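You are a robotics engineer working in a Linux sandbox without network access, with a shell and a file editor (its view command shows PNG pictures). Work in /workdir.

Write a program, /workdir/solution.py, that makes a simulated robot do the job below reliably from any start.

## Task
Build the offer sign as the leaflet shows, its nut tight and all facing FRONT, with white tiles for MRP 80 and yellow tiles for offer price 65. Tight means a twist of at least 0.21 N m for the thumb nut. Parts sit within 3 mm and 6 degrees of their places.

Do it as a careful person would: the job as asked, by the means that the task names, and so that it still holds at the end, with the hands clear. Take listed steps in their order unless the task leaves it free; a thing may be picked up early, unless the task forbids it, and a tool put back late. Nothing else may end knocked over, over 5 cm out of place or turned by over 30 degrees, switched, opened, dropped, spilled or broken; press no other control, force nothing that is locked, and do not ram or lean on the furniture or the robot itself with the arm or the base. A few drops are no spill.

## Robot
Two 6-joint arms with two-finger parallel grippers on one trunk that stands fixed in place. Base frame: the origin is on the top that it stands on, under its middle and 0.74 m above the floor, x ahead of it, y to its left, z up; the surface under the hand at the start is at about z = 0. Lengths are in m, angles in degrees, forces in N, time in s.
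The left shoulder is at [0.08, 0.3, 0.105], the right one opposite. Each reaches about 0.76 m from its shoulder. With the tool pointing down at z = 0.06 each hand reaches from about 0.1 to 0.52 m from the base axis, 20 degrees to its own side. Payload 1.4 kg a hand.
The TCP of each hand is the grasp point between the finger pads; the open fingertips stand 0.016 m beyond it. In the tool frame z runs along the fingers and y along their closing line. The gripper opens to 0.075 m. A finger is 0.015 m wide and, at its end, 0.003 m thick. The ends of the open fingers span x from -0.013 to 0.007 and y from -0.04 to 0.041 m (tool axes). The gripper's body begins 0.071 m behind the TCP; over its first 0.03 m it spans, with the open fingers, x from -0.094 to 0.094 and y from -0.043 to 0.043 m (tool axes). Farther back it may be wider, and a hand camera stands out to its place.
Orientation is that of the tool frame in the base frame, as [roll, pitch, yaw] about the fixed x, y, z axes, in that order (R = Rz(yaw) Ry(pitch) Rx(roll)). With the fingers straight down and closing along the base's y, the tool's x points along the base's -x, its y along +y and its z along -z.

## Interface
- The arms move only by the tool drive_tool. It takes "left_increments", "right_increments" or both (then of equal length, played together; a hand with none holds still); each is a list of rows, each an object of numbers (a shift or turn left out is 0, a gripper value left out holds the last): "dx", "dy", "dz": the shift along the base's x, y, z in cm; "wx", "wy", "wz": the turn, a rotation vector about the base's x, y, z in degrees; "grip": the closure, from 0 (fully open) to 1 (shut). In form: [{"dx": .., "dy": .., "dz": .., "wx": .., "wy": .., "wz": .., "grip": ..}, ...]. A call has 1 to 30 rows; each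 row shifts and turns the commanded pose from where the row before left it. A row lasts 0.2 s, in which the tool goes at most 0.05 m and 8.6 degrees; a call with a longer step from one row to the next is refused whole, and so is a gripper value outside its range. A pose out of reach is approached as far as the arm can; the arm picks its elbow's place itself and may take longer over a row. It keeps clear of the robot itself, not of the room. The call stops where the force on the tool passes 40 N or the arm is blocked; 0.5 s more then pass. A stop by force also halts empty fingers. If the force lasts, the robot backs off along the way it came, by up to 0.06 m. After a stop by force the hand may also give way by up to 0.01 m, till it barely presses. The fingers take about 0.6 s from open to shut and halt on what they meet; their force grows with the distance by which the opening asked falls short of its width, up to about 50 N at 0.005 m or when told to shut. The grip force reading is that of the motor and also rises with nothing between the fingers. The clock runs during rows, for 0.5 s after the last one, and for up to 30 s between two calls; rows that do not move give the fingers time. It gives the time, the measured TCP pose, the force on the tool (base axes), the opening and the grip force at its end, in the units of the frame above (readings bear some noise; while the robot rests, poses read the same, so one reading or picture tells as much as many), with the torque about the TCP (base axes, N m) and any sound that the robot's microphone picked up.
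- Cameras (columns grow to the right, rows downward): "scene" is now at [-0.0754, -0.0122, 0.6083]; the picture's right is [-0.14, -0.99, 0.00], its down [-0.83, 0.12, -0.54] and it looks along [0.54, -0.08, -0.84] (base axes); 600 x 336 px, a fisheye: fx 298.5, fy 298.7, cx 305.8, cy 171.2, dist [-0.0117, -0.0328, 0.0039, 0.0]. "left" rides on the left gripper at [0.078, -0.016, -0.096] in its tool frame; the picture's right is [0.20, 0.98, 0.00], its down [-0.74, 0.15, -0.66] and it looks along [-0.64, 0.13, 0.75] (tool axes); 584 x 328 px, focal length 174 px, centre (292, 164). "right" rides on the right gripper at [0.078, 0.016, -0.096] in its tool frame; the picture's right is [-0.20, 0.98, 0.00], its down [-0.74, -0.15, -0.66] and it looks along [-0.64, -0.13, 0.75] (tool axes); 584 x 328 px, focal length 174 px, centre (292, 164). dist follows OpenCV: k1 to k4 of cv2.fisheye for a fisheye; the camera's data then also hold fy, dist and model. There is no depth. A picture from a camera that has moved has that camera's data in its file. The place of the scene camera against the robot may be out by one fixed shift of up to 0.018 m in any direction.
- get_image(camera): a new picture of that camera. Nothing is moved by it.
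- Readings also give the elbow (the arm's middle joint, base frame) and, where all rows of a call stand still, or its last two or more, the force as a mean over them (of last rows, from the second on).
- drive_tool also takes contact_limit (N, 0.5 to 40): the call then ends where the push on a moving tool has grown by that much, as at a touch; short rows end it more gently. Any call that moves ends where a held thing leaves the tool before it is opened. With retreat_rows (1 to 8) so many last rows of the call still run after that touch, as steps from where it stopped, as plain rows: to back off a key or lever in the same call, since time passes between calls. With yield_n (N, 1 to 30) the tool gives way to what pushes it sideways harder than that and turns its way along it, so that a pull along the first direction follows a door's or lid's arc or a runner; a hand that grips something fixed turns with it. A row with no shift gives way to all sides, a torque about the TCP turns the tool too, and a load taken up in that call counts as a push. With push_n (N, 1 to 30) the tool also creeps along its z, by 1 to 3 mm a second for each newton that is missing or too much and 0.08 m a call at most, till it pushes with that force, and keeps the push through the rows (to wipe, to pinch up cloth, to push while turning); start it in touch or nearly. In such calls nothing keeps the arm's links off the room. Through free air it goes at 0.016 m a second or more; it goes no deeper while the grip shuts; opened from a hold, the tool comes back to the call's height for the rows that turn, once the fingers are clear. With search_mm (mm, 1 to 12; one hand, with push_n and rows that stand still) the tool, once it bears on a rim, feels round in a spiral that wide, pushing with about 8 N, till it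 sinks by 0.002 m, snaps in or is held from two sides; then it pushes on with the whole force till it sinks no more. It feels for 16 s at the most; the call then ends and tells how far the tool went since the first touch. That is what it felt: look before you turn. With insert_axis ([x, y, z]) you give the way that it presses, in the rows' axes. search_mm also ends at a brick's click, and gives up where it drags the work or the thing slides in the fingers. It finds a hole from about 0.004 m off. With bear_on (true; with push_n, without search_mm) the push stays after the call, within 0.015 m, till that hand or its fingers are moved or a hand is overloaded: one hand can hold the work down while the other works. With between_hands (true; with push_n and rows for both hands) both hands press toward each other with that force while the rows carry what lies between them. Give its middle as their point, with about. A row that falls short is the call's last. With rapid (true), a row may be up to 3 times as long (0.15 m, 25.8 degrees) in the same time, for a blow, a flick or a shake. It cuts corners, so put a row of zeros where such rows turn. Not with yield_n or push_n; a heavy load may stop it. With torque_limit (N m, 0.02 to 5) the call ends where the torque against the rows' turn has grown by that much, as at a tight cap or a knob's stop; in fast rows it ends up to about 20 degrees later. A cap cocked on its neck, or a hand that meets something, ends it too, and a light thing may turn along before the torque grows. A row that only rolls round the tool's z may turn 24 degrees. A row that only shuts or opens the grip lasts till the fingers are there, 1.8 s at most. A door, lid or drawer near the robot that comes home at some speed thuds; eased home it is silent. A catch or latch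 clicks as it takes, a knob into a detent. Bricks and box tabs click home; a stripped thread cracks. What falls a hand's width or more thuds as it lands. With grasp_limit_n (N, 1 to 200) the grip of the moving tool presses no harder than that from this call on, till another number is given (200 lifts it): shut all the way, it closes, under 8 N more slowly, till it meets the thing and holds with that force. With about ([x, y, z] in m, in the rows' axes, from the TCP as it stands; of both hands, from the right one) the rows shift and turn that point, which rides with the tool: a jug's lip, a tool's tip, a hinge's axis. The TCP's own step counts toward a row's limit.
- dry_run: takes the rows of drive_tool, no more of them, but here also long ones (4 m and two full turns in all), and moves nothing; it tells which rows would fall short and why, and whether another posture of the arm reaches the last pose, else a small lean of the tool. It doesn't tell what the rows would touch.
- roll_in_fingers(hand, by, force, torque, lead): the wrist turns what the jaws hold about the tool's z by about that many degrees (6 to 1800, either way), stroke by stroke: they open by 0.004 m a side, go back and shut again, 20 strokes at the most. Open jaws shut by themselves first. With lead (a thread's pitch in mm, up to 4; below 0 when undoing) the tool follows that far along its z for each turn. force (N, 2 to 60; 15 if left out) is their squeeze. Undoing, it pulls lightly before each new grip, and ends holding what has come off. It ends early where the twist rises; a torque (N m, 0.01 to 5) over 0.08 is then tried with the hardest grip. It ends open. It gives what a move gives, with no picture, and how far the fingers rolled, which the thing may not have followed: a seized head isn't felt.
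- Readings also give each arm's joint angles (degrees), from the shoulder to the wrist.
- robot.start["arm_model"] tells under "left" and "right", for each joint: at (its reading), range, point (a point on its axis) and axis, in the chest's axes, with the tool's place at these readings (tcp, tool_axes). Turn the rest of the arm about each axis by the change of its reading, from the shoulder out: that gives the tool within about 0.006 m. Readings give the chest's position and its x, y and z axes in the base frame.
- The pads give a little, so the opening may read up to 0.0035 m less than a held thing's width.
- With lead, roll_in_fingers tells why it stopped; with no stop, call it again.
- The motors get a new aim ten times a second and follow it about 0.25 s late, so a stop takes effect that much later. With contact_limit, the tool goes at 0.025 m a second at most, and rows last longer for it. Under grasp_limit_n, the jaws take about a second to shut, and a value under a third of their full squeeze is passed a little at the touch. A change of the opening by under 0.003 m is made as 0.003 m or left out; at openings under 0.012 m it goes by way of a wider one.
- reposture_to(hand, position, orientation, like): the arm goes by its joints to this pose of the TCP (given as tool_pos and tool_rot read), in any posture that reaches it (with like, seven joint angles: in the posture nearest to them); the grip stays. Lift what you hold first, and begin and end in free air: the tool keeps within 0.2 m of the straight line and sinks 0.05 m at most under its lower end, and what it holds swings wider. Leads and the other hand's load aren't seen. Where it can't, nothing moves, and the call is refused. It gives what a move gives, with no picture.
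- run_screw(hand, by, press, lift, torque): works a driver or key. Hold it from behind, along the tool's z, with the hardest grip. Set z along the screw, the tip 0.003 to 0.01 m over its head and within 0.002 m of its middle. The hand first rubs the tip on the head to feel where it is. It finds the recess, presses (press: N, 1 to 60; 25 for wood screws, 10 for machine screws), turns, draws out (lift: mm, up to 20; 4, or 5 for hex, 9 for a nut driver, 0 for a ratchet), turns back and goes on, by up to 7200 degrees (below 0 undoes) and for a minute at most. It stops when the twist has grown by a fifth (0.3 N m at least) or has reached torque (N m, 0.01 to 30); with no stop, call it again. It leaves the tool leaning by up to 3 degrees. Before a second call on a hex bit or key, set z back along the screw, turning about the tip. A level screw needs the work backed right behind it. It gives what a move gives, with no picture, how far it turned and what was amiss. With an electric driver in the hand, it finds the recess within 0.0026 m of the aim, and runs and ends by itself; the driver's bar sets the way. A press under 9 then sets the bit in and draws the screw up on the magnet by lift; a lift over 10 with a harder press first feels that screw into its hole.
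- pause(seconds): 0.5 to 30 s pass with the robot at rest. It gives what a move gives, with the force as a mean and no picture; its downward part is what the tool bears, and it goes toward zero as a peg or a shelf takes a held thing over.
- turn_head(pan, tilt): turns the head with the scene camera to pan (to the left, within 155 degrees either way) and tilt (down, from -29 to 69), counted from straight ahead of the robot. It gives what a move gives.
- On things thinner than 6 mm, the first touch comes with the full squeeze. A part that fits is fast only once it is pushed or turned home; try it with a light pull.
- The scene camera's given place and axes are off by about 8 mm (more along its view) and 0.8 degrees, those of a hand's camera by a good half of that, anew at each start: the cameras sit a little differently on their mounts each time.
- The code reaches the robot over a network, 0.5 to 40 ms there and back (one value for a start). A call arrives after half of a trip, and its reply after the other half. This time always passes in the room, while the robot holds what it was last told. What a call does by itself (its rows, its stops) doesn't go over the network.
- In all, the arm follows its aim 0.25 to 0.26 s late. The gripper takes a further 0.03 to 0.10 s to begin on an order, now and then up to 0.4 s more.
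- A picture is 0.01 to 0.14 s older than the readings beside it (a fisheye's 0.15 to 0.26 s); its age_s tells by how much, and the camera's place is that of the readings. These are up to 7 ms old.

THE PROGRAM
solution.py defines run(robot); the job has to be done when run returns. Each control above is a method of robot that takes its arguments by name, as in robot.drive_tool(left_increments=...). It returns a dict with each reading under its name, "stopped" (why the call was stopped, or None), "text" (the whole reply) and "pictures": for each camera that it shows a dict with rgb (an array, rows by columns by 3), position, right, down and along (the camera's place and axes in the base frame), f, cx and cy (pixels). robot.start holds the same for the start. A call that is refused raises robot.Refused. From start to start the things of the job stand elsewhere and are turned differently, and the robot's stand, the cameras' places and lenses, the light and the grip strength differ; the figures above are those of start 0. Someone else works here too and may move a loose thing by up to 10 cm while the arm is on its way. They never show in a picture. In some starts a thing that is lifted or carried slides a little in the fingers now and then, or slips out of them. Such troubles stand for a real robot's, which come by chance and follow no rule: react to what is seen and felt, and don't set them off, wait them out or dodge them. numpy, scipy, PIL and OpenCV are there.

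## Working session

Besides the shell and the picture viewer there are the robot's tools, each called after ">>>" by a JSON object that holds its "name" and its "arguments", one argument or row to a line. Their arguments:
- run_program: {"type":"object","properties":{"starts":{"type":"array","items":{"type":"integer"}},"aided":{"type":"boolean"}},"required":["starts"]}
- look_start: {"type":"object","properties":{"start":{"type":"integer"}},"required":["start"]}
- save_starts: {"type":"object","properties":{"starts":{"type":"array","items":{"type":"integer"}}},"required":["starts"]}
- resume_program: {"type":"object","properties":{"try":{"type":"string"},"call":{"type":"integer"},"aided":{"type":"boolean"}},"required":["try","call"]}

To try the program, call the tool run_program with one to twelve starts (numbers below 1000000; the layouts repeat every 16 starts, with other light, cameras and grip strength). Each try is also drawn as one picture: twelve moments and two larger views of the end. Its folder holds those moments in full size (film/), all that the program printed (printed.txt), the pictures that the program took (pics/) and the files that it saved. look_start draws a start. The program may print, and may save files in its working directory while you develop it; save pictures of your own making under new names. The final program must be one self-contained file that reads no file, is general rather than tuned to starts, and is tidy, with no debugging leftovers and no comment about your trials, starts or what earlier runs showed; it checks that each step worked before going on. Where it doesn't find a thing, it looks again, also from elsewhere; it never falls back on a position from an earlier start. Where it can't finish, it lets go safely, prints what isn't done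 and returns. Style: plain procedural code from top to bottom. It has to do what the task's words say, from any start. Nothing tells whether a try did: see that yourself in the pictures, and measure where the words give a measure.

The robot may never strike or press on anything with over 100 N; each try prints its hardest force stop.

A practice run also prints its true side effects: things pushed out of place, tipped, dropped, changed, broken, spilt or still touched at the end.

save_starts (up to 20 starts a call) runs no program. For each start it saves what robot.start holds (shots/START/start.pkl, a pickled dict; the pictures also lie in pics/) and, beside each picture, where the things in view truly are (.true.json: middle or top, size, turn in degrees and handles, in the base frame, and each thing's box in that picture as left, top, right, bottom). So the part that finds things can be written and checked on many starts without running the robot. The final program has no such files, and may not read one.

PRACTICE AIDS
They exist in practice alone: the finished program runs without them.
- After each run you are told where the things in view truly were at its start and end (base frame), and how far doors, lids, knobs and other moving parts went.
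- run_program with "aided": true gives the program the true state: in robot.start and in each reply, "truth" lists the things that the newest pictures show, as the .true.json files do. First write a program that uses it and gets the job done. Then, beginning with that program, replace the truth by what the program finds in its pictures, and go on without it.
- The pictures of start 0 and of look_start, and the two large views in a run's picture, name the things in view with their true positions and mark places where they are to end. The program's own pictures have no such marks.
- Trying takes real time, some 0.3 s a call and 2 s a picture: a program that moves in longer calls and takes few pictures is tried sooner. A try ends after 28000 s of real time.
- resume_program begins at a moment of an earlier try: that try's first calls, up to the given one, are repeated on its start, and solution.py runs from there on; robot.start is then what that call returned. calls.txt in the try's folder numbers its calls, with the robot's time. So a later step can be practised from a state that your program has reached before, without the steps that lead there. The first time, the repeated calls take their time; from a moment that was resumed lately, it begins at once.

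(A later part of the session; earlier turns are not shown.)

```bash
cd /workdir; cat > dev/kin.py <<'EOF'
import numpy as np
from scipy.spatial.transform import Rotation as Rot

def rx(a): c,s=np.cos(a),np.sin(a); return np.array([[1,0,0],[0,c,-s],[0,s,c]])
def ry(a): c,s=np.cos(a),np.sin(a); return np.array([[c,0,s],[0,1,0],[-s,0,c]])
def rz(a): c,s=np.cos(a),np.sin(a); return np.array([[c,-s,0],[s,c,0],[0,0,1]])
def tf(R=np.eye(3),p=(0,0,0)):
    T=np.eye(4); T[:3,:3]=R; T[:3,3]=p; return T
SIDE={'left':1.0,'right':-1.0}
DOWN=np.diag([-1.,1.,-1.])
UPPER=0.264; FORE=(0.245,0.06); WRIST=0.074; TIP=np.array([0.044,0,0.1663])
# q: azimuth (ccw), shoulder, elbow, wrist pitch, wrist lean, roll; radians, both arms alike
def read_q(h,a):
    a=np.radians(a); s=-SIDE[h]
    return np.array([s*a[0],a[1],a[3],a[4],s*(a[5]-np.pi/2),s*a[6]])
def fk(h,q):
    A=rz(q[0]); p=np.array([0.06,0.3*SIDE[h],0.105])+A@[0.02,0,0]
    p=p+A@ry(q[1])@[0,0,UPPER]
    p=p+A@ry(q[1]+q[2]-np.pi/2)@[FORE[0],0,FORE[1]]
    B=A@ry(q[1]+q[2]+q[3]-np.pi)
    p=p+B@[0,0,-WRIST]
    R=B@rx(-q[4])@rz(-q[5])@DOWN
    return tf(R,p+R@TIP)
def ik(h,T):
    R=T[:3,:3]; w=T[:3,3]-R@TIP-[0.06,0.3*SIDE[h],0.105]
    az=np.arctan2(w[1],w[0]); M=rz(-az)@R@DOWN
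    lean=np.arcsin(np.clip(M[1,2],-1,1)); pitch=np.arctan2(M[0,2],M[2,2]); roll=np.arctan2(-M[1,0],M[1,1])
    r=np.hypot(w[0],w[1])-0.02+WRIST*np.sin(pitch); z=w[2]+WRIST*np.cos(pitch)
    L=np.hypot(*FORE); d=np.hypot(r,z)
    c=(d*d-UPPER**2-L*L)/(2*UPPER*L)
    if abs(c)>1: return None
    e=np.arccos(c); s=np.arctan2(r,z)-np.arctan2(L*np.sin(e),UPPER+L*np.cos(e))
    e+=np.arctan2(FORE[1],FORE[0])
    return np.array([az,s,e,pitch+np.pi-s-e,lean,roll])
def read_T(r,h): return tf(Rot.from_euler('xyz',r[h+'_tool_rot'],degrees=True).as_matrix(),r[h+'_tool_pos'])
def row(A,B):
    d=(B[:3,3]-A[:3,3])*100; w=Rot.from_matrix(B[:3,:3]@A[:3,:3].T).as_rotvec(degrees=True)
    return dict(dx=d[0],dy=d[1],dz=d[2],wx=w[0],wy=w[1],wz=w[2])
EOF
python3 -c "
import sys; sys.path.insert(0,'dev')
from kin import *
import pickle
np.set_printoptions(precision=4,suppress=True)
for a,p,e in (([25.3, 7.6,0, 70.5, 56.4, 107.9, 16.5],[0.4577, -0.1552, 0.2798],[-179.6, 48.1, -178.6]),([38.0, 19.4,0, 86.6, 33.1, 118.0, 26.4],[0.4758, -0.0519, 0.1444],[-177.7, 48.1, -177.9]),([39.8*0+21.3, 39.8, 0.0, 16.1, 69.2, 106.8, 16.1],[0.5648, -0.1422, 0.3242],[173.1, 56.3, 172.8])):
    q=read_q('right',a); T=fk('right',q); print(T[:3,3]-p,Rot.from_matrix(T[:3,:3]).as_euler('xyz',degrees=True)-e, np.degrees(ik('right',T)-q))
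d=pickle.load(open('shots/0/start.pkl','rb'))
for h in ('left','right'):
    print(np.degrees(ik(h,read_T(d,h))),np.degrees(read_q(h,d[h+'_joint angles'])))
"
cat dev/kin.py > solution.py; cat >> solution.py <<'EOF'
import pickle
def run(robot):
    r=robot.start; log=[]
    qc={h:ik(h,read_T(r,h)) for h in SIDE}
    def go(tag,qs,step=4.0,**k):
        n=1
        for h,q in qs.items(): n=max(n,int(np.ceil(np.abs(np.degrees(q-qc[h])).max()/step)))
        a={}
        for h,q in qs.items():
            Ts=[fk(h,qc[h]+(q-qc[h])*i/n) for i in range(n+1)]
            a[h+'_increments']=[row(A,B) for A,B in zip(Ts,Ts[1:])]; qc[h]=q.copy()
        r=robot.drive_tool(**a,**k)
        log.append((tag,{h:qc[h].copy() for h in SIDE},{k:v for k,v in r.items() if k not in('pictures','truth')}))
        if r['stopped'] or 'reach' in r['text']: print(tag,r['text'])
        return r
    go('zero',dict(qc)); go('zero',dict(qc))
    q0=np.radians([0,5,70,65,0,0])
    go('home',{h:q0 for h in SIDE})
    for j in range(6):
        for v in list(range(1,7))+list(range(5,-7,-1))+list(range(-5,1)):
            q=q0.copy(); q[j]+=np.radians(v*(0.6 if j<3 else 1.2))
            go(('j',j,v),{h:q for h in SIDE})
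    rng=np.random.default_rng(0)
    for i in range(60):
        q=q0+np.radians(rng.uniform(-1,1,6)*[20,15,12,15,20,40])
        if min(fk(h,q)[2,3] for h in SIDE)<0.19: continue
        go(('rand',i),{h:q for h in SIDE})
        go(('still',i),{h:q for h in SIDE})
    pickle.dump(log,open('log.pkl','wb'))
EOF
```

```text
[-0.0002 -0.0003  0.0005] [-0.0578  0.0646 -0.0038] [-0. -0. -0.  0. -0.  0.]
[ 0.0003 -0.0002  0.0001] [-0.0069 -0.0063 -0.1   ] [ 0. -0.  0.  0. -0.  0.]
[-0. -0. -0.] [-0.061   0.0202 -0.1023] [ 0. -0.  0. -0.  0.  0.]
[-0.5881 24.958  73.7513 81.5814  0.6046 -0.8881] [-0.6 25.  73.7 81.6  0.6 -0.9]
[ 0.5107 25.3279 73.7227 81.6408 -0.6098  0.8107] [ 0.5 25.3 73.7 81.7 -0.6  0.8]
```

>>> {"name": "run_program", "arguments": {
  "starts": [0]
}}

```text
start 0: the program ran to its end; ended at 262 s after 251 calls; force stops 0; side effects: none; picture: runs/004_start0/film.png
truly, at the start (base frame, m): sign foot middle [0.274, -0.118, 0.068], turned -17.0 degrees; sign column middle [0.416, 0.25, 0.035], turned -88.0 degrees; price rail middle [0.453, -0.142, 0.017], turned 114.0 degrees; zero tile middle [0.29, -0.29, 0.037], turned -90.0 degrees; eight tile middle [0.29, -0.39, 0.037], turned -90.0 degrees; five tile middle [0.36, -0.29, 0.037], turned -90.0 degrees; six tile middle [0.36, -0.34, 0.037], turned -90.0 degrees; header board middle [0.385, 0.125, 0.071], turned 0.0 degrees; thumb nut middle [0.319, 0.044, 0.008], turned 93.0 degrees; rose soap carton middle [0.421, 0.36, 0.043], turned -93.0 degrees; moth ball carton middle [0.343, 0.36, 0.037], turned -89.0 degrees; seven tile middle [0.36, -0.39, 0.037], turned -90.0 degrees; three tile middle [0.29, -0.34, 0.037], turned -90.0 degrees; flush block carton middle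 [0.499, 0.36, 0.035], turned -88.0 degrees; air freshener carton middle [0.265, 0.36, 0.039], turned -86.0 degrees; rose soap carton middle [0.421, 0.455, 0.043], turned -88.0 degrees
truly, at the end (base frame, m): sign foot middle [0.274, -0.118, 0.068], turned -17.0 degrees; sign column middle [0.416, 0.25, 0.035], turned -88.0 degrees; price rail middle [0.453, -0.142, 0.017], turned 114.0 degrees; zero tile middle [0.29, -0.29, 0.037], turned -90.0 degrees; eight tile middle [0.29, -0.39, 0.037], turned -90.0 degrees; five tile middle [0.36, -0.29, 0.037], turned -90.0 degrees; six tile middle [0.36, -0.34, 0.037], turned -90.0 degrees; header board middle [0.385, 0.125, 0.071], turned 0.0 degrees; thumb nut middle [0.319, 0.044, 0.008], turned 93.0 degrees; seven tile middle [0.36, -0.39, 0.037], turned -90.0 degrees; three tile middle [0.29, -0.34, 0.037], turned -90.0 degrees; rose soap carton middle [0.421, 0.36, 0.043], turned -93.0 degrees; moth ball carton middle [0.343, 0.36, 0.037], turned -89.0 degrees; air freshener carton middle [0.265, 0.36, 0.039], turned -86.0 degrees; flush block carton middle [0.499, 0.36, 0.035], turned -88.0 degrees; rose soap carton middle [0.421, 0.455, 0.043], turned -88.0 degrees
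```

```bash
cd /workdir; cat runs/004_start0/printed.txt | head -20; python3 -c "import matplotlib" ; python3 -c "
import sys; sys.path.insert(0,'dev')
from kin import *
import pickle
np.set_printoptions(precision=1,suppress=True,linewidth=200)
log=pickle.load(open('runs/004_start0/log.pkl','rb'))
for tag,qc,r in log[:3]:
    print(tag,r['time_s'],[np.degrees(ik(h,read_T(r,h))-qc[h]) for h in SIDE])
for h in ['right']:
  for j in range(6):
    L=[(t,qc,r) for t,qc,r in log if t[0]=='j' and t[1]==j]
    print(h,j)
    print(np.array([np.degrees(qc[h][j]-log[2][1][h][j]) for t,qc,r in L]))
    print(np.array([np.degrees(ik(h,read_T(r,h))[j]-log[2][1][h][j]) for t,qc,r in L]))
    print('others', np.degrees(ik(h,read_T(L[0][2],h))-L[0][1][h]),np.degrees(ik(h,read_T(L[-1][2],h))-L[-1][1][h]))
prev=None
for t,qc,r in log:
    if t[0]=='rand' and t[1]<30 or (t[0]=='still' and t[1]<5):
        h='right'
        print(t,np.degrees(qc[h]-prev[h]),np.degrees(ik(h,read_T(r,h))-qc[h]),np.degrees(ik('left',read_T(r,'left'))-qc['left']),r[h+'_wrist_force'])
    prev=qc
"
```

```text
zero 0.7 [array([-0.1,  0. , -0. ,  0. , -0. ,  0. ]), array([ 0.,  0., -0., -0., -0.,  0.])]
zero 1.4 [array([-0.1,  0. , -0. ,  0. , -0. ,  0. ]), array([ 0.,  0., -0., -0., -0.,  0.])]
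home 3.2 [array([-0.3,  0.9,  0.3,  1.5,  0.5, -0.4]), array([ 0.3,  0.7,  0.7,  1.1, -0.5,  0.6])]
right 0
[ 0.6  1.2  1.8  2.4  3.   3.6  3.   2.4  1.8  1.2  0.6  0.  -0.6 -1.2 -1.8 -2.4 -3.  -3.6 -3.  -2.4 -1.8 -1.2 -0.6  0. ]
[ 0.5  0.7  1.4  1.9  2.5  3.1  2.9  2.6  2.   1.7  0.8  0.2 -0.1 -1.  -1.4 -2.  -2.7 -3.3 -3.2 -3.  -2.2 -1.7 -1.1 -0.5]
others [-0.1  0.7  0.7  0.7 -0.5  0.5] [-0.5  0.5  0.5  0.3 -0.3  0.3]
right 1
[ 0.6  1.2  1.8  2.4  3.   3.6  3.   2.4  1.8  1.2  0.6  0.  -0.6 -1.2 -1.8 -2.4 -3.  -3.6 -3.  -2.4 -1.8 -1.2 -0.6  0. ]
[ 0.6  0.7  1.   1.8  2.3  2.8  2.8  2.8  2.7  2.5  1.9  1.3  0.6 -0.2 -0.3 -1.2 -1.8 -2.1 -2.2 -2.3 -2.3 -2.  -1.5 -1.1]
others [-0.2  0.   0.3  0.5 -0.1  0.3] [-0.1 -1.1  0.2  0.3 -0.2  0.3]
right 2
[ 0.6  1.2  1.8  2.4  3.   3.6  3.   2.4  1.8  1.2  0.6  0.  -0.6 -1.2 -1.8 -2.4 -3.  -3.6 -3.  -2.4 -1.8 -1.2 -0.6  0. ]
[ 0.1  0.5  0.8  1.6  2.4  3.2  3.2  3.2  2.7  2.1  1.6  0.8 -0.  -0.4 -0.6 -1.6 -2.1 -2.3 -2.5 -2.5 -2.4 -2.2 -1.1 -0.7]
others [-0.1 -0.6 -0.5  0.5 -0.1  0.3] [-0.  -0.4 -0.7  0.3  0.   0.4]
right 3
[ 1.2  2.4  3.6  4.8  6.   7.2  6.   4.8  3.6  2.4  1.2  0.  -1.2 -2.4 -3.6 -4.8 -6.  -7.2 -6.  -4.8 -3.6 -2.4 -1.2  0. ]
[ 0.5  1.3  2.5  3.7  4.9  6.2  6.3  5.9  4.7  3.8  2.7  1.6  0.1 -1.1 -2.1 -3.3 -4.6 -5.5 -5.9 -5.7 -4.7 -3.5 -2.3 -0.8]
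others [-0.1 -0.3 -0.7 -0.7 -0.1  0.3] [-0.2 -0.3 -0.5 -0.8 -0.1  0.3]
right 4
[ 1.2  2.4  3.6  4.8  6.   7.2  6.   4.8  3.6  2.4  1.2  0.  -1.2 -2.4 -3.6 -4.8 -6.  -7.2 -6.  -4.8 -3.6 -2.4 -1.2  0. ]
[ 0.4  1.5  2.8  3.8  5.3  6.1  6.2  5.8  4.5  3.5  2.1  0.9 -0.1 -1.2 -2.5 -3.9 -5.1 -6.3 -6.2 -5.7 -4.4 -3.4 -2.2 -0.6]
others [-0.1 -0.4 -0.3 -0.6 -0.8  0.2] [-0.  -0.3 -0.3 -0.2 -0.6  0.3]
right 5
[ 1.2  2.4  3.6  4.8  6.   7.2  6.   4.8  3.6  2.4  1.2  0.  -1.2 -2.4 -3.6 -4.8 -6.  -7.2 -6.  -4.8 -3.6 -2.4 -1.2  0. ]
[ 0.5  1.4  2.7  3.9  5.   6.5  6.6  5.8  4.8  3.3  2.3  1.1 -0.2 -1.3 -2.6 -3.7 -4.8 -6.1 -6.3 -5.9 -4.6 -3.4 -2.2 -0.9]
others [-0.1 -0.2 -0.3 -0.2 -0.4 -0.7] [-0.1 -0.2 -0.2 -0.3 -0.5 -0.9]
('rand', 0) [  5.5  -6.9 -11.  -14.5  12.5  33. ] [-0.4  0.9  0.7  1.6 -1.1 -1.8] [-0.6  1.   0.5  1.7 -1.2 -1.7] [-0.4, -2.4, -3.8]
('still', 0) [0. 0. 0. 0. 0. 0.] [-0.4  0.9  0.6  1.3 -0.8 -0.4] [-0.5  1.   0.3  1.5 -0.6 -0.6] [-0.4, -1.3, -3.0]
('rand', 1) [ -1.2  13.8  12.1  27.6   0.1 -72.8] [ 0.4 -1.  -0.6 -1.  -0.2  1.6] [ 0.3 -1.1 -0.4 -1.2 -0.7  1.7] [-0.1, 1.1, 1.3]
('still', 1) [0. 0. 0. 0. 0. 0.] [ 0.3 -1.1 -0.5 -0.7 -0.2  0.8] [ 0.3 -0.9 -0.3 -0.8 -0.6  0.6] [-1.0, 0.3, 1.0]
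('rand', 2) [ 10.  -20.9   4.5 -22.8   1.9  43.1] [-0.6  0.7 -0.8  1.6 -0.8 -1.7] [-0.9  0.5 -0.5  1.2 -0.9 -1.9] [3.2, 0.3, 4.0]
('still', 2) [0. 0. 0. 0. 0. 0.] [-0.3  0.6 -0.7  1.2 -0.6 -0.6] [-0.8  0.5 -0.6  0.9 -0.9 -0.8] [2.9, -1.0, 4.9]
('rand', 3) [-22.3  11.7 -16.8  -1.5  -7.7   8.5] [ 0.2 -0.5  0.7  1.4  0.9 -1.2] [ 0.5 -0.7  1.   0.9  1.2 -1. ] [-4.6, 1.1, -8.1]
('still', 3) [0. 0. 0. 0. 0. 0.] [ 0.1 -0.4  0.1  1.4  0.5 -0.6] [ 0.4 -0.5  0.8  1.   0.7 -0.6] [-4.4, 1.8, -5.1]
('rand', 4) [12.6 -1.2 23.3 25.7  0.6  0.3] [-0.3  0.7 -0.5 -1.1 -0.5 -0.5] [-0.4  0.5 -0.5 -1.1 -0.6 -0.3] [3.9, -0.7, 3.0]
('still', 4) [0. 0. 0. 0. 0. 0.] [-0.3  0.8 -0.6 -0.6 -0.5 -0.5] [-0.4  0.5 -0.4 -0.4 -0.5 -0.4] [2.3, -0.9, 3.0]
('rand', 5) [  2.9   0.2 -20.7  -7.8  -6.4 -27.2] [-0.2  0.4  1.3  1.   1.1  2. ] [-0.6  0.6  0.9  1.2  0.5  1.7] [-0.5, -0.3, -4.2]
('rand', 7) [ -3.8  -1.5   6.2   5.1 -11.9  25. ] [ 0.5  1.1 -0.9 -0.9  1.3 -1.8] [ 0.5  1.2 -0.9 -0.8  1.  -1.6] [5.8, 2.0, 5.5]
('rand', 8) [-20.4  14.8   9.5 -19.5  26.  -45.2] [ 0.4 -0.8 -0.9  1.4 -1.1  1.8] [ 0.3 -0.7 -1.3  1.7 -1.1  1.9] [0.6, 0.4, 2.4]
('rand', 9) [ 10.1 -20.5  -8.1  16.7 -25.8  -0.5] [-0.   0.5  0.8 -1.3  1.5  0.8] [-0.3  0.5  0.4 -0.8  1.2  0.8] [-1.3, -0.8, -3.5]
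('rand', 10) [ 2.7  1.4 -8.6 -6.5  2.7 49.6] [-0.5 -0.6  0.9  1.2 -0.7 -1.8] [-0.6 -0.6  0.9  1.2 -0.8 -1.7] [-4.0, -1.2, -7.0]
('rand', 11) [ -8.2  22.3   6.6 -14.2  13.2  20.4] [ 0.1 -0.6 -0.8  2.1 -1.2 -1.6] [ 0.4 -0.4 -1.2  1.7 -1.  -1.5] [2.1, 0.4, 2.1]
('rand', 12) [ 9.6  0.4  3.2  9.6 -0.4  5.4] [-0.6 -0.9 -1.1 -1.3 -0.3 -1.1] [-0.5 -0.6 -0.7 -1.3 -0.2 -1.2] [0.8, 0.1, 2.6]
('rand', 13) [ 20.3 -14.8   6.2   2.2  -3.6 -16.7] [-0.6  0.9 -0.9 -0.9  0.5  1.3] [-0.5  0.9 -0.9 -0.8  0.5  1.6] [5.4, 1.5, 5.4]
('rand', 14) [-21.4   8.2  -1.1  13.  -16.6  -4.5] [ 0.4 -0.7  0.  -0.9  1.9  1. ] [ 0.4 -1.   1.2 -1.1  1.6  0.9] [-3.9, 0.5, -2.9]
('rand', 15) [ 20.5   7.  -16.7  -2.1  34.7  18.3] [-0.3 -1.   0.9  0.9 -2.  -1.1] [-0.4 -1.3  1.3  0.7 -1.9 -1.2] [-7.1, -3.0, -5.9]
('rand', 17) [ -5.   -1.3   6.   -9.7 -21.5  -2.1] [ 0.4  0.5 -1.5  1.9  1.7  0.7] [ 0.3  0.1 -1.   1.5  1.4  0.6] [4.2, 1.8, 3.6]
('rand', 18) [-30.5  -5.7   8.4 -15.3  11.1 -73.2] [ 0.2  1.5 -1.2  1.5 -0.9  1.8] [ 0.4  1.5 -1.3  1.6 -0.5  2. ] [8.2, -2.8, 4.8]
('rand', 19) [28.7 -6.6  7.6  1.1  4.9  4.1] [-0.5  1.5 -1.3 -0.  -1.  -0.7] [-0.5  1.  -0.7  0.4 -0.9 -0.6] [7.2, -0.2, 5.0]
('rand', 20) [-16.5  -2.5   0.9  14.9 -23.3  14. ] [ 0.4  1.  -0.8 -1.3  2.  -1.2] [ 0.3  1.3 -1.1 -1.1  1.7 -1.4] [4.8, -0.1, 3.9]
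('rand', 21) [ 21.8  -6.1 -20.2  -8.2  13.1  25. ] [-0.4  0.6  0.9  0.8 -0.9 -1.1] [-0.4  0.4  1.   1.  -0.7 -1. ] [0.4, -1.5, -3.9]
('rand', 22) [-3.1 10.   3.9  3.7  9.3  5.8] [ 0.4 -0.5 -0.3 -1.2 -1.3 -1.2] [ 0.4 -0.7 -0.2 -1.2 -1.4 -1.2] [1.5, 0.7, 1.8]
('rand', 23) [  6.   -5.7   6.3   5.4   1.2 -38.5] [-0.3  0.7 -0.4 -1.2 -0.6  1.8] [-0.4  1.1 -1.  -0.9 -0.5  2. ] [5.8, 0.3, 5.8]
('rand', 24) [-22.1  16.2 -12.2   6.9 -17.3  54.7] [ 0.3 -0.6  0.3 -0.2  1.1 -1.4] [ 0.2 -0.7  0.8 -0.6  0.6 -1.4] [-8.7, 1.2, -7.9]
('rand', 25) [-15.9 -16.3   0.9  -5.1  -5.7 -10.2] [0.2 0.8 0.3 1.5 0.5 0.6] [ 0.3  0.4 -0.6  1.   0.6  0.8] [1.0, 0.8, -3.3]
('rand', 26) [ 37.4  -7.1  18.9 -17.8   4.3 -21.8] [-0.5  1.3 -1.7  2.3 -0.8  1.3] [-0.6  1.3 -1.4  1.9 -0.8  1.4] [5.0, 0.7, 5.2]
('rand', 28) [ -2.5  11.5 -12.5  28.1  -2.6 -19.8] [ 0.2 -1.   1.1 -1.5  0.7  1.2] [ 0.3 -1.   1.  -1.6  0.6  1.6] [-5.8, 0.5, -7.7]Traceback (most recent call last):
  File "<string>", line 1, in <module>
    import matplotlib
ModuleNotFoundError: No module named 'matplotlib'
```

```bash
cd /workdir; cat >> dev/kin.py <<'EOF'
def jac(h,q):
    T=fk(h,q); J=np.zeros((6,6))
    for j in range(6):
        d=np.zeros(6); d[j]=1e-5; U=fk(h,q+d)
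        J[:3,j]=(U[:3,3]-T[:3,3])/1e-5; J[3:,j]=Rot.from_matrix(U[:3,:3]@T[:3,:3].T).as_rotvec()/1e-5
    return J
EOF
python3 -c "
import sys; sys.path.insert(0,'dev')
from kin import *
import pickle
np.set_printoptions(precision=2,suppress=True,linewidth=200)
log=pickle.load(open('runs/004_start0/log.pkl','rb'))
for h in SIDE:
  for kind in ('still','rand','j'):
    X=[];Y=[]
    for t,qc,r in log:
        if t[0]!=kind: continue
        q=ik(h,read_T(r,h)); X.append(np.degrees(qc[h]-q)); Y.append(jac(h,q).T@np.r_[r[h+'_wrist_force'],r[h+'_ft_torque']])
    X=np.array(X);Y=np.array(Y)
    o=[]
    for j in range(6):
        a,b=np.polyfit(X[:,j],Y[:,j],1); o.append((a,b,np.std(Y[:,j]-a*X[:,j]-b)/abs(a)))
    print(h,kind,np.array(o).T)
"
cat > dev/mot0.py <<'EOF'
import pickle
DB=np.radians([0.4,0.8,0.8,1.0,0.7,0.6])
LO=np.radians([-140,-86,6,-86,-80,-116]); HI=np.radians([140,116,172,86.5,80,116])
class S: pass
def init(robot):
    S.robot=robot; S.r=robot.start; S.qc={h:ik(h,read_T(S.r,h)) for h in SIDE}; S.log=[]
def meas(h): return ik(h,read_T(S.r,h))
def send(h,qs,grip=None,step=5.0,**k):
    rows=[]
    for q in qs:
        n=max(1,int(np.ceil(np.abs(np.degrees(q-S.qc[h])).max()/step)))
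        while True:
            Ts=[fk(h,S.qc[h]+(q-S.qc[h])*i/n) for i in range(n+1)]
            rr=[row(A,B) for A,B in zip(Ts,Ts[1:])]
            if max(np.linalg.norm([x['dx'],x['dy'],x['dz']]) for x in rr)<4.5 and max(np.linalg.norm([x['wx'],x['wy'],x['wz']]) for x in rr)<8: break
            n+=1
        rows+=rr; S.qc[h]=q.copy()
    rows+=[{}]
    if grip is not None:
        for x in rows: x['grip']=grip
    for i in range(0,len(rows),30):
        S.r=S.robot.drive_tool(**{h+'_increments':rows[i:i+30]},**k)
        if S.r['stopped'] or 'reach' in S.r['text']: print(S.r['text'])
def goq(h,q,**k):
    d=q-meas(h); send(h,[np.clip(q+DB*np.sign(d),LO-0.02,HI+0.02)],**k)
def snap(h,tag):
    g=S.robot.get_image(camera=h)
    S.log.append(dict(tag=tag,cam=h,pic=g['pictures'][h],truth=g.get('truth'),r={k:v for k,v in S.r.items() if k not in('pictures','truth')},qc={a:b.copy() for a,b in S.qc.items()}))
def dump(): pickle.dump(S.log,open('log.pkl','wb'))
EOF
cat dev/kin.py dev/mot0.py > solution.py; cat >> solution.py <<'EOF'
def view(h,target,dist,zmin,rng,maxpitch=60):
    camp=np.array([0.078,-0.016*SIDE[h],-0.096]); ax=np.array([-0.45,0.13*SIDE[h],0.89]); ax/=np.linalg.norm(ax)
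    for k in range(5000):
        R=rz(rng.uniform(-2,2))@ry(-np.radians(rng.uniform(-30,maxpitch)))@rx(rng.normal()*0.25)@DOWN
        p=np.array(target)-R@(camp+ax*dist*rng.uniform(1,1+k/3000))
        T=tf(R,p); q=ik(h,T)
        if q is None or (q<LO).any() or (q>HI).any(): continue
        pts=np.array([[x,y,z] for x,z in((0,0.016),(-0.094,-0.071),(0.094,-0.071),(-0.05,-0.04)) for y in(-0.05,0.05)])@R.T+p
        if pts[:,0].max()>0.56 or pts[:,0].min()<0.09: continue
        ok=True
        for c,s in OBS:
            a=np.array([pts[i]*t+pts[j]*(1-t) for i in range(8) for j in range(i) for t in np.linspace(0,1,6)])
            if (np.abs(a-c)<np.array(s)/2+0.025).all(1).any(): ok=False
        if ok and pts[:,2].min()>zmin: return q
OBS=[((0.283,0.006,0.068),(0.01,0.01,0.136)),((0.385,0.222,0.07),(0.28,0.04,0.14)),((0.216,0.131,0.035),(0.03,0.03,0.07)),((0.325,-0.24,0.035),(0.12,0.16,0.07)),((0.465,-0.017,0.017),(0.06,0.28,0.034)),((0.38,0.5,0.04),(0.3,0.15,0.09))]
def high(h,q):
    T=fk(h,q)
    for pitch in range(0,70,5):
        U=tf(rz(q[0])@ry(-np.radians(pitch))@rz(-q[5])@DOWN,[T[0,3],T[1,3],max(T[2,3],0.21)]); u=ik(h,U)
        if u is not None and (u>LO).all() and (u<HI).all(): return u
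    return q
def run(robot):
    init(robot); rng=np.random.default_rng(1)
    robot.turn_head(pan=0,tilt=60); snap('scene','scene')
    plan=[('right','foot',(0.283,0.006,0.01),0.2,4),('right','rodtop',(0.283,0.006,0.125),0.13,3),('right','rail',(0.465,-0.1,0.03),0.15,3),('right','railmid',(0.465,-0.017,0.03),0.16,3),('right','tiles',(0.29,-0.24,0.04),0.16,5),
      ('left','column',(0.216,0.131,0.06),0.14,3),('left','nut',(0.365,0.159,0.01),0.17,2),('left','header',(0.28,0.222,0.05),0.17,4),('left','header',(0.385,0.222,0.07),0.22,2)]
    last=None
    for h,tag,t,d,n in plan:
        if last and last!=h:
            goq(last,high(last,meas(last))); goq(last,np.radians([-20,0,75,65,0,0]))
        last=h
        for i in range(n):
            q=view(h,t,d,0.04,rng)
            if q is None: print('none',tag); continue
            send(h,[high(h,meas(h)),high(h,q)]); goq(h,q); snap(h,tag)
    dump()
EOF
```

```text
left still [[-1.04  0.49 -2.27  0.03 -0.01 -0.16]
 [ 0.16  0.25  0.32  0.19 -0.01 -0.04]
 [ 0.34  2.07  0.43 45.73 24.82  0.8 ]]
left rand [[-0.86  0.49 -2.16  0.2   0.   -0.08]
 [ 0.08  0.28  0.22  0.2   0.01 -0.03]
 [ 0.4   2.16  0.36  7.72 83.3   1.87]]
left j [[-0.72 -0.47 -1.55 -0.11 -0.08 -0.08]
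 [-0.04  0.08  0.2   0.15  0.07 -0.03]
 [ 0.29  1.26  0.49  6.12  1.51  0.55]]
right still [[-1.1   0.4  -2.28 -0.1  -0.02 -0.15]
 [ 0.07  0.12  0.39  0.04  0.01 -0.04]
 [ 0.32  2.64  0.41 15.68  8.9   0.93]]
right rand [[-0.83  0.44 -2.15  0.06 -0.01 -0.07]
 [ 0.01  0.29  0.49  0.14  0.02 -0.05]
 [ 0.39  2.51  0.43 26.37 12.72  1.88]]
right j [[-0.77 -0.49 -1.62 -0.45 -0.06 -0.07]
 [-0.02  0.09  0.19  0.05  0.03 -0.  ]
 [ 0.27  1.31  0.49  1.6   1.75  0.66]]
```

>>> {"name": "run_program", "arguments": {
  "starts": [8],
  "aided": true
}}

```text
start 8: the program ran to its end; ended at 242 s after 98 calls; force stops 0; side effects: none; picture: runs/005_start8/film.png
truly, at the start (base frame, m): sign foot middle [0.283, 0.006, 0.068], turned 3.0 degrees; sign column middle [0.216, 0.131, 0.035], turned -20.0 degrees; price rail middle [0.465, -0.017, 0.017], turned 83.0 degrees; zero tile middle [0.29, -0.19, 0.037], turned -90.0 degrees; eight tile middle [0.29, -0.29, 0.037], turned -90.0 degrees; five tile middle [0.36, -0.19, 0.037], turned -90.0 degrees; six tile middle [0.36, -0.24, 0.037], turned -90.0 degrees; header board middle [0.385, 0.222, 0.071], turned 0.0 degrees; thumb nut middle [0.365, 0.159, 0.008], turned 111.0 degrees; seven tile middle [0.36, -0.29, 0.037], turned -90.0 degrees; three tile middle [0.29, -0.24, 0.037], turned -90.0 degrees; rose soap carton middle [0.421, 0.46, 0.043], turned -93.0 degrees; moth ball carton middle [0.343, 0.46, 0.037], turned -89.0 degrees; flush block carton middle [0.499, 0.46, 0.035], turned -88.0 degrees; air freshener carton middle [0.265, 0.46, 0.039], turned -86.0 degrees; rose soap carton middle [0.421, 0.555, 0.043], turned -88.0 degrees
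truly, at the end (base frame, m): sign foot middle [0.283, 0.006, 0.068], turned 3.0 degrees; sign column middle [0.216, 0.131, 0.035], turned -20.0 degrees; price rail middle [0.492, -0.11, 0.017], turned 82.0 degrees; zero tile middle [0.29, -0.19, 0.037], turned -90.0 degrees; eight tile middle [0.29, -0.29, 0.037], turned -90.0 degrees; five tile middle [0.36, -0.19, 0.037], turned -90.0 degrees; six tile middle [0.36, -0.24, 0.037], turned -90.0 degrees; header board middle [0.385, 0.222, 0.071], turned 0.0 degrees; thumb nut middle [0.365, 0.159, 0.008], turned 111.0 degrees; air freshener carton middle [0.265, 0.46, 0.039], turned -86.0 degrees; moth ball carton middle [0.343, 0.46, 0.037], turned -89.0 degrees; seven tile middle [0.36, -0.29, 0.037], turned -90.0 degrees; air freshener carton middle [0.265, 0.555, 0.039], turned -89.0 degrees; oats carton middle [0.395, -0.575, 0.02], turned -87.0 degrees; rose soap carton middle [0.421, 0.46, 0.043], turned -93.0 degrees; salt carton middle [0.295, -0.575, 0.018], turned -94.0 degrees
each, approached as far as the arm can: row 9 (row 9: joint 4 at its end (1 is at the shoulder); short by 0.009 m and 3.0 degrees)
right_tool_pos: [0.4035, -0.4262, 0.2796]
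right_tool_rot: [179.2, 40.3, 159.1]
right_wrist_force: [-1.2, 1.1, -1.2]
right_ft_torque: [-0.02, 0.1, 0.02]
right_width: 0.0749
right_gripper_force: 0.1
right_joint angles: [-20.5, 0.7, 0.0, 74.0, 64.9, 89.4, 0.3]
right_elbow: [0.0819, -0.308, 0.369]
left joints allow a turn about the tool's z of: [10.0, -40.0]
chest position: [-0.0001, -0.0001, 0.1051]
chest axes: [[1.0, 0.0, 0.0], [0.0, 1.0, 0.0], [0.0, 0.0, 1.0]]
head pan, tilt: [-0.1, 59.9]
time_s: 241.0
left_tool_pos: [0.1887, 0.2799, 0.0931]
left_tool_rot: [-146.3, 32.1, 156.3]
left_wrist_force: [1.5, -2.6, 2.5]
left_ft_torque: [0.07, 0.02, 0.01]
left_width: 0.0749
left_gripper_force: 0.0
left_joint angles: [-30.8, -20.8, 0.0, 135.3, 81.0, 46.9, -70.5]
left_elbow: [-0.0029, 0.2619, 0.352]
left hand out of reach, approached as far as the arm can: row 1 (row 1: the arm would meet the robot's body; short by 0.024 m and 6.0 degrees)
right_tool_pos: [0.4036, -0.4263, 0.2796]
right_tool_rot: [179.2, 40.4, 159.1]
right_wrist_force: [-2.4, 1.8, 0.0]
right_ft_torque: [0.0, 0.13, -0.02]
right_width: 0.0749
right_gripper_force: 0.0
right_joint angles: [-20.5, 0.7, 0.0, 74.0, 64.9, 89.4, 0.3]
right_elbow: [0.0819, -0.308, 0.369]
left joints allow a turn about the tool's z of: [30.0, 0.0]
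chest position: [-0.0001, -0.0001, 0.1051]
chest axes: [[1.0, 0.0, 0.0], [0.0, 1.0, 0.0], [0.0, 0.0, 1.0]]
head pan, tilt: [-0.1, 59.9]
time_s: 242.3
left_tool_pos: [0.1885, 0.2781, 0.0586]
left_tool_rot: [-131.7, 35.4, 161.3]
left_wrist_force: [2.1, -2.3, 2.0]
left_ft_torque: [0.08, 0.06, -0.05]
left_width: 0.0749
left_gripper_force: 0.0
left_joint angles: [-36.4, -3.0, 0.0, 139.0, 79.9, 42.0, -87.8]
left_elbow: [0.065, 0.304, 0.3691]
left hand out of reach, approached as far as the arm can: row 4 (row 4: the arm would meet the robot's body; short by 0.006 m and 3.0 degrees)
right_tool_pos: [0.4036, -0.4263, 0.2796]
right_tool_rot: [179.2, 40.4, 159.1]
right_wrist_force: [-1.5, 0.2, -0.9]
right_ft_torque: [0.0, 0.06, -0.01]
right_width: 0.0749
right_gripper_force: 0.0
right_joint angles: [-20.5, 0.7, 0.0, 74.0, 64.9, 89.4, 0.3]
right_elbow: [0.0819, -0.308, 0.369]
left joints allow a turn about the tool's z of: [0.0, 0.0]
chest position: [-0.0001, -0.0001, 0.1051]
chest axes: [[1.0, 0.0, 0.0], [0.0, 1.0, 0.0], [0.0, 0.0, 1.0]]
head pan, tilt: [-0.1, 59.9]
```

```bash
cd /workdir; cat > dev/mont.py <<'EOF'
import cv2,numpy as np
def mont(ims,path,cols=3,scale=1.0,labels=None):
    out=[]
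    for i,im in enumerate(ims):
        im=np.ascontiguousarray(im)
        if scale!=1: im=cv2.resize(im,None,fx=scale,fy=scale,interpolation=cv2.INTER_CUBIC)
        else: im=im.copy()
        cv2.putText(im,str(labels[i] if labels else i),(5,20),0,0.6,(255,0,255),2); out.append(im)
    H=max(o.shape[0] for o in out); W=max(o.shape[1] for o in out)
    out=[np.pad(o,((0,H-o.shape[0]),(0,W-o.shape[1]),(0,0))) for o in out]
    while len(out)%cols: out.append(np.zeros_like(out[0]))
    cv2.imwrite(path,np.vstack([np.hstack(out[i:i+cols]) for i in range(0,len(out),cols)])[:,:,::-1])
EOF
grep -a "out of reach" runs/005_start8/printed.txt; python3 -c "
import sys; sys.path.insert(0,'dev')
from mont import *
import pickle
L=pickle.load(open('runs/005_start8/log.pkl','rb'))
print([(i,l['tag']) for i,l in enumerate(L)])
mont([l['pic']['rgb'][::-1,::-1] for l in L[1:16]],'v/a.png',labels=list(range(1,16)))
mont([l['pic']['rgb'][::-1,::-1] for l in L[16:]],'v/b.png',labels=list(range(16,40)))
"
```

```text
left hand out of reach, approached as far as the arm can: row 12 (row 12: the arm would meet the robot's body; short by 0.006 m and 4.0 degrees)
left hand out of reach, approached as far as the arm can: row 9 (row 9: joint 4 at its end (1 is at the shoulder); short by 0.009 m and 3.0 degrees)
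left hand out of reach, approached as far as the arm can: row 1 (row 1: the arm would meet the robot's body; short by 0.024 m and 6.0 degrees)
left hand out of reach, approached as far as the arm can: row 4 (row 4: the arm would meet the robot's body; short by 0.006 m and 3.0 degrees)
[(0, 'scene'), (1, 'foot'), (2, 'foot'), (3, 'foot'), (4, 'foot'), (5, 'rodtop'), (6, 'rodtop'), (7, 'rodtop'), (8, 'rail'), (9, 'rail'), (10, 'rail'), (11, 'railmid'), (12, 'railmid'), (13, 'railmid'), (14, 'tiles'), (15, 'tiles'), (16, 'tiles'), (17, 'tiles'), (18, 'tiles'), (19, 'column'), (20, 'column'), (21, 'column'), (22, 'nut'), (23, 'nut'), (24, 'header'), (25, 'header'), (26, 'header'), (27, 'header'), (28, 'header'), (29, 'header')]
```

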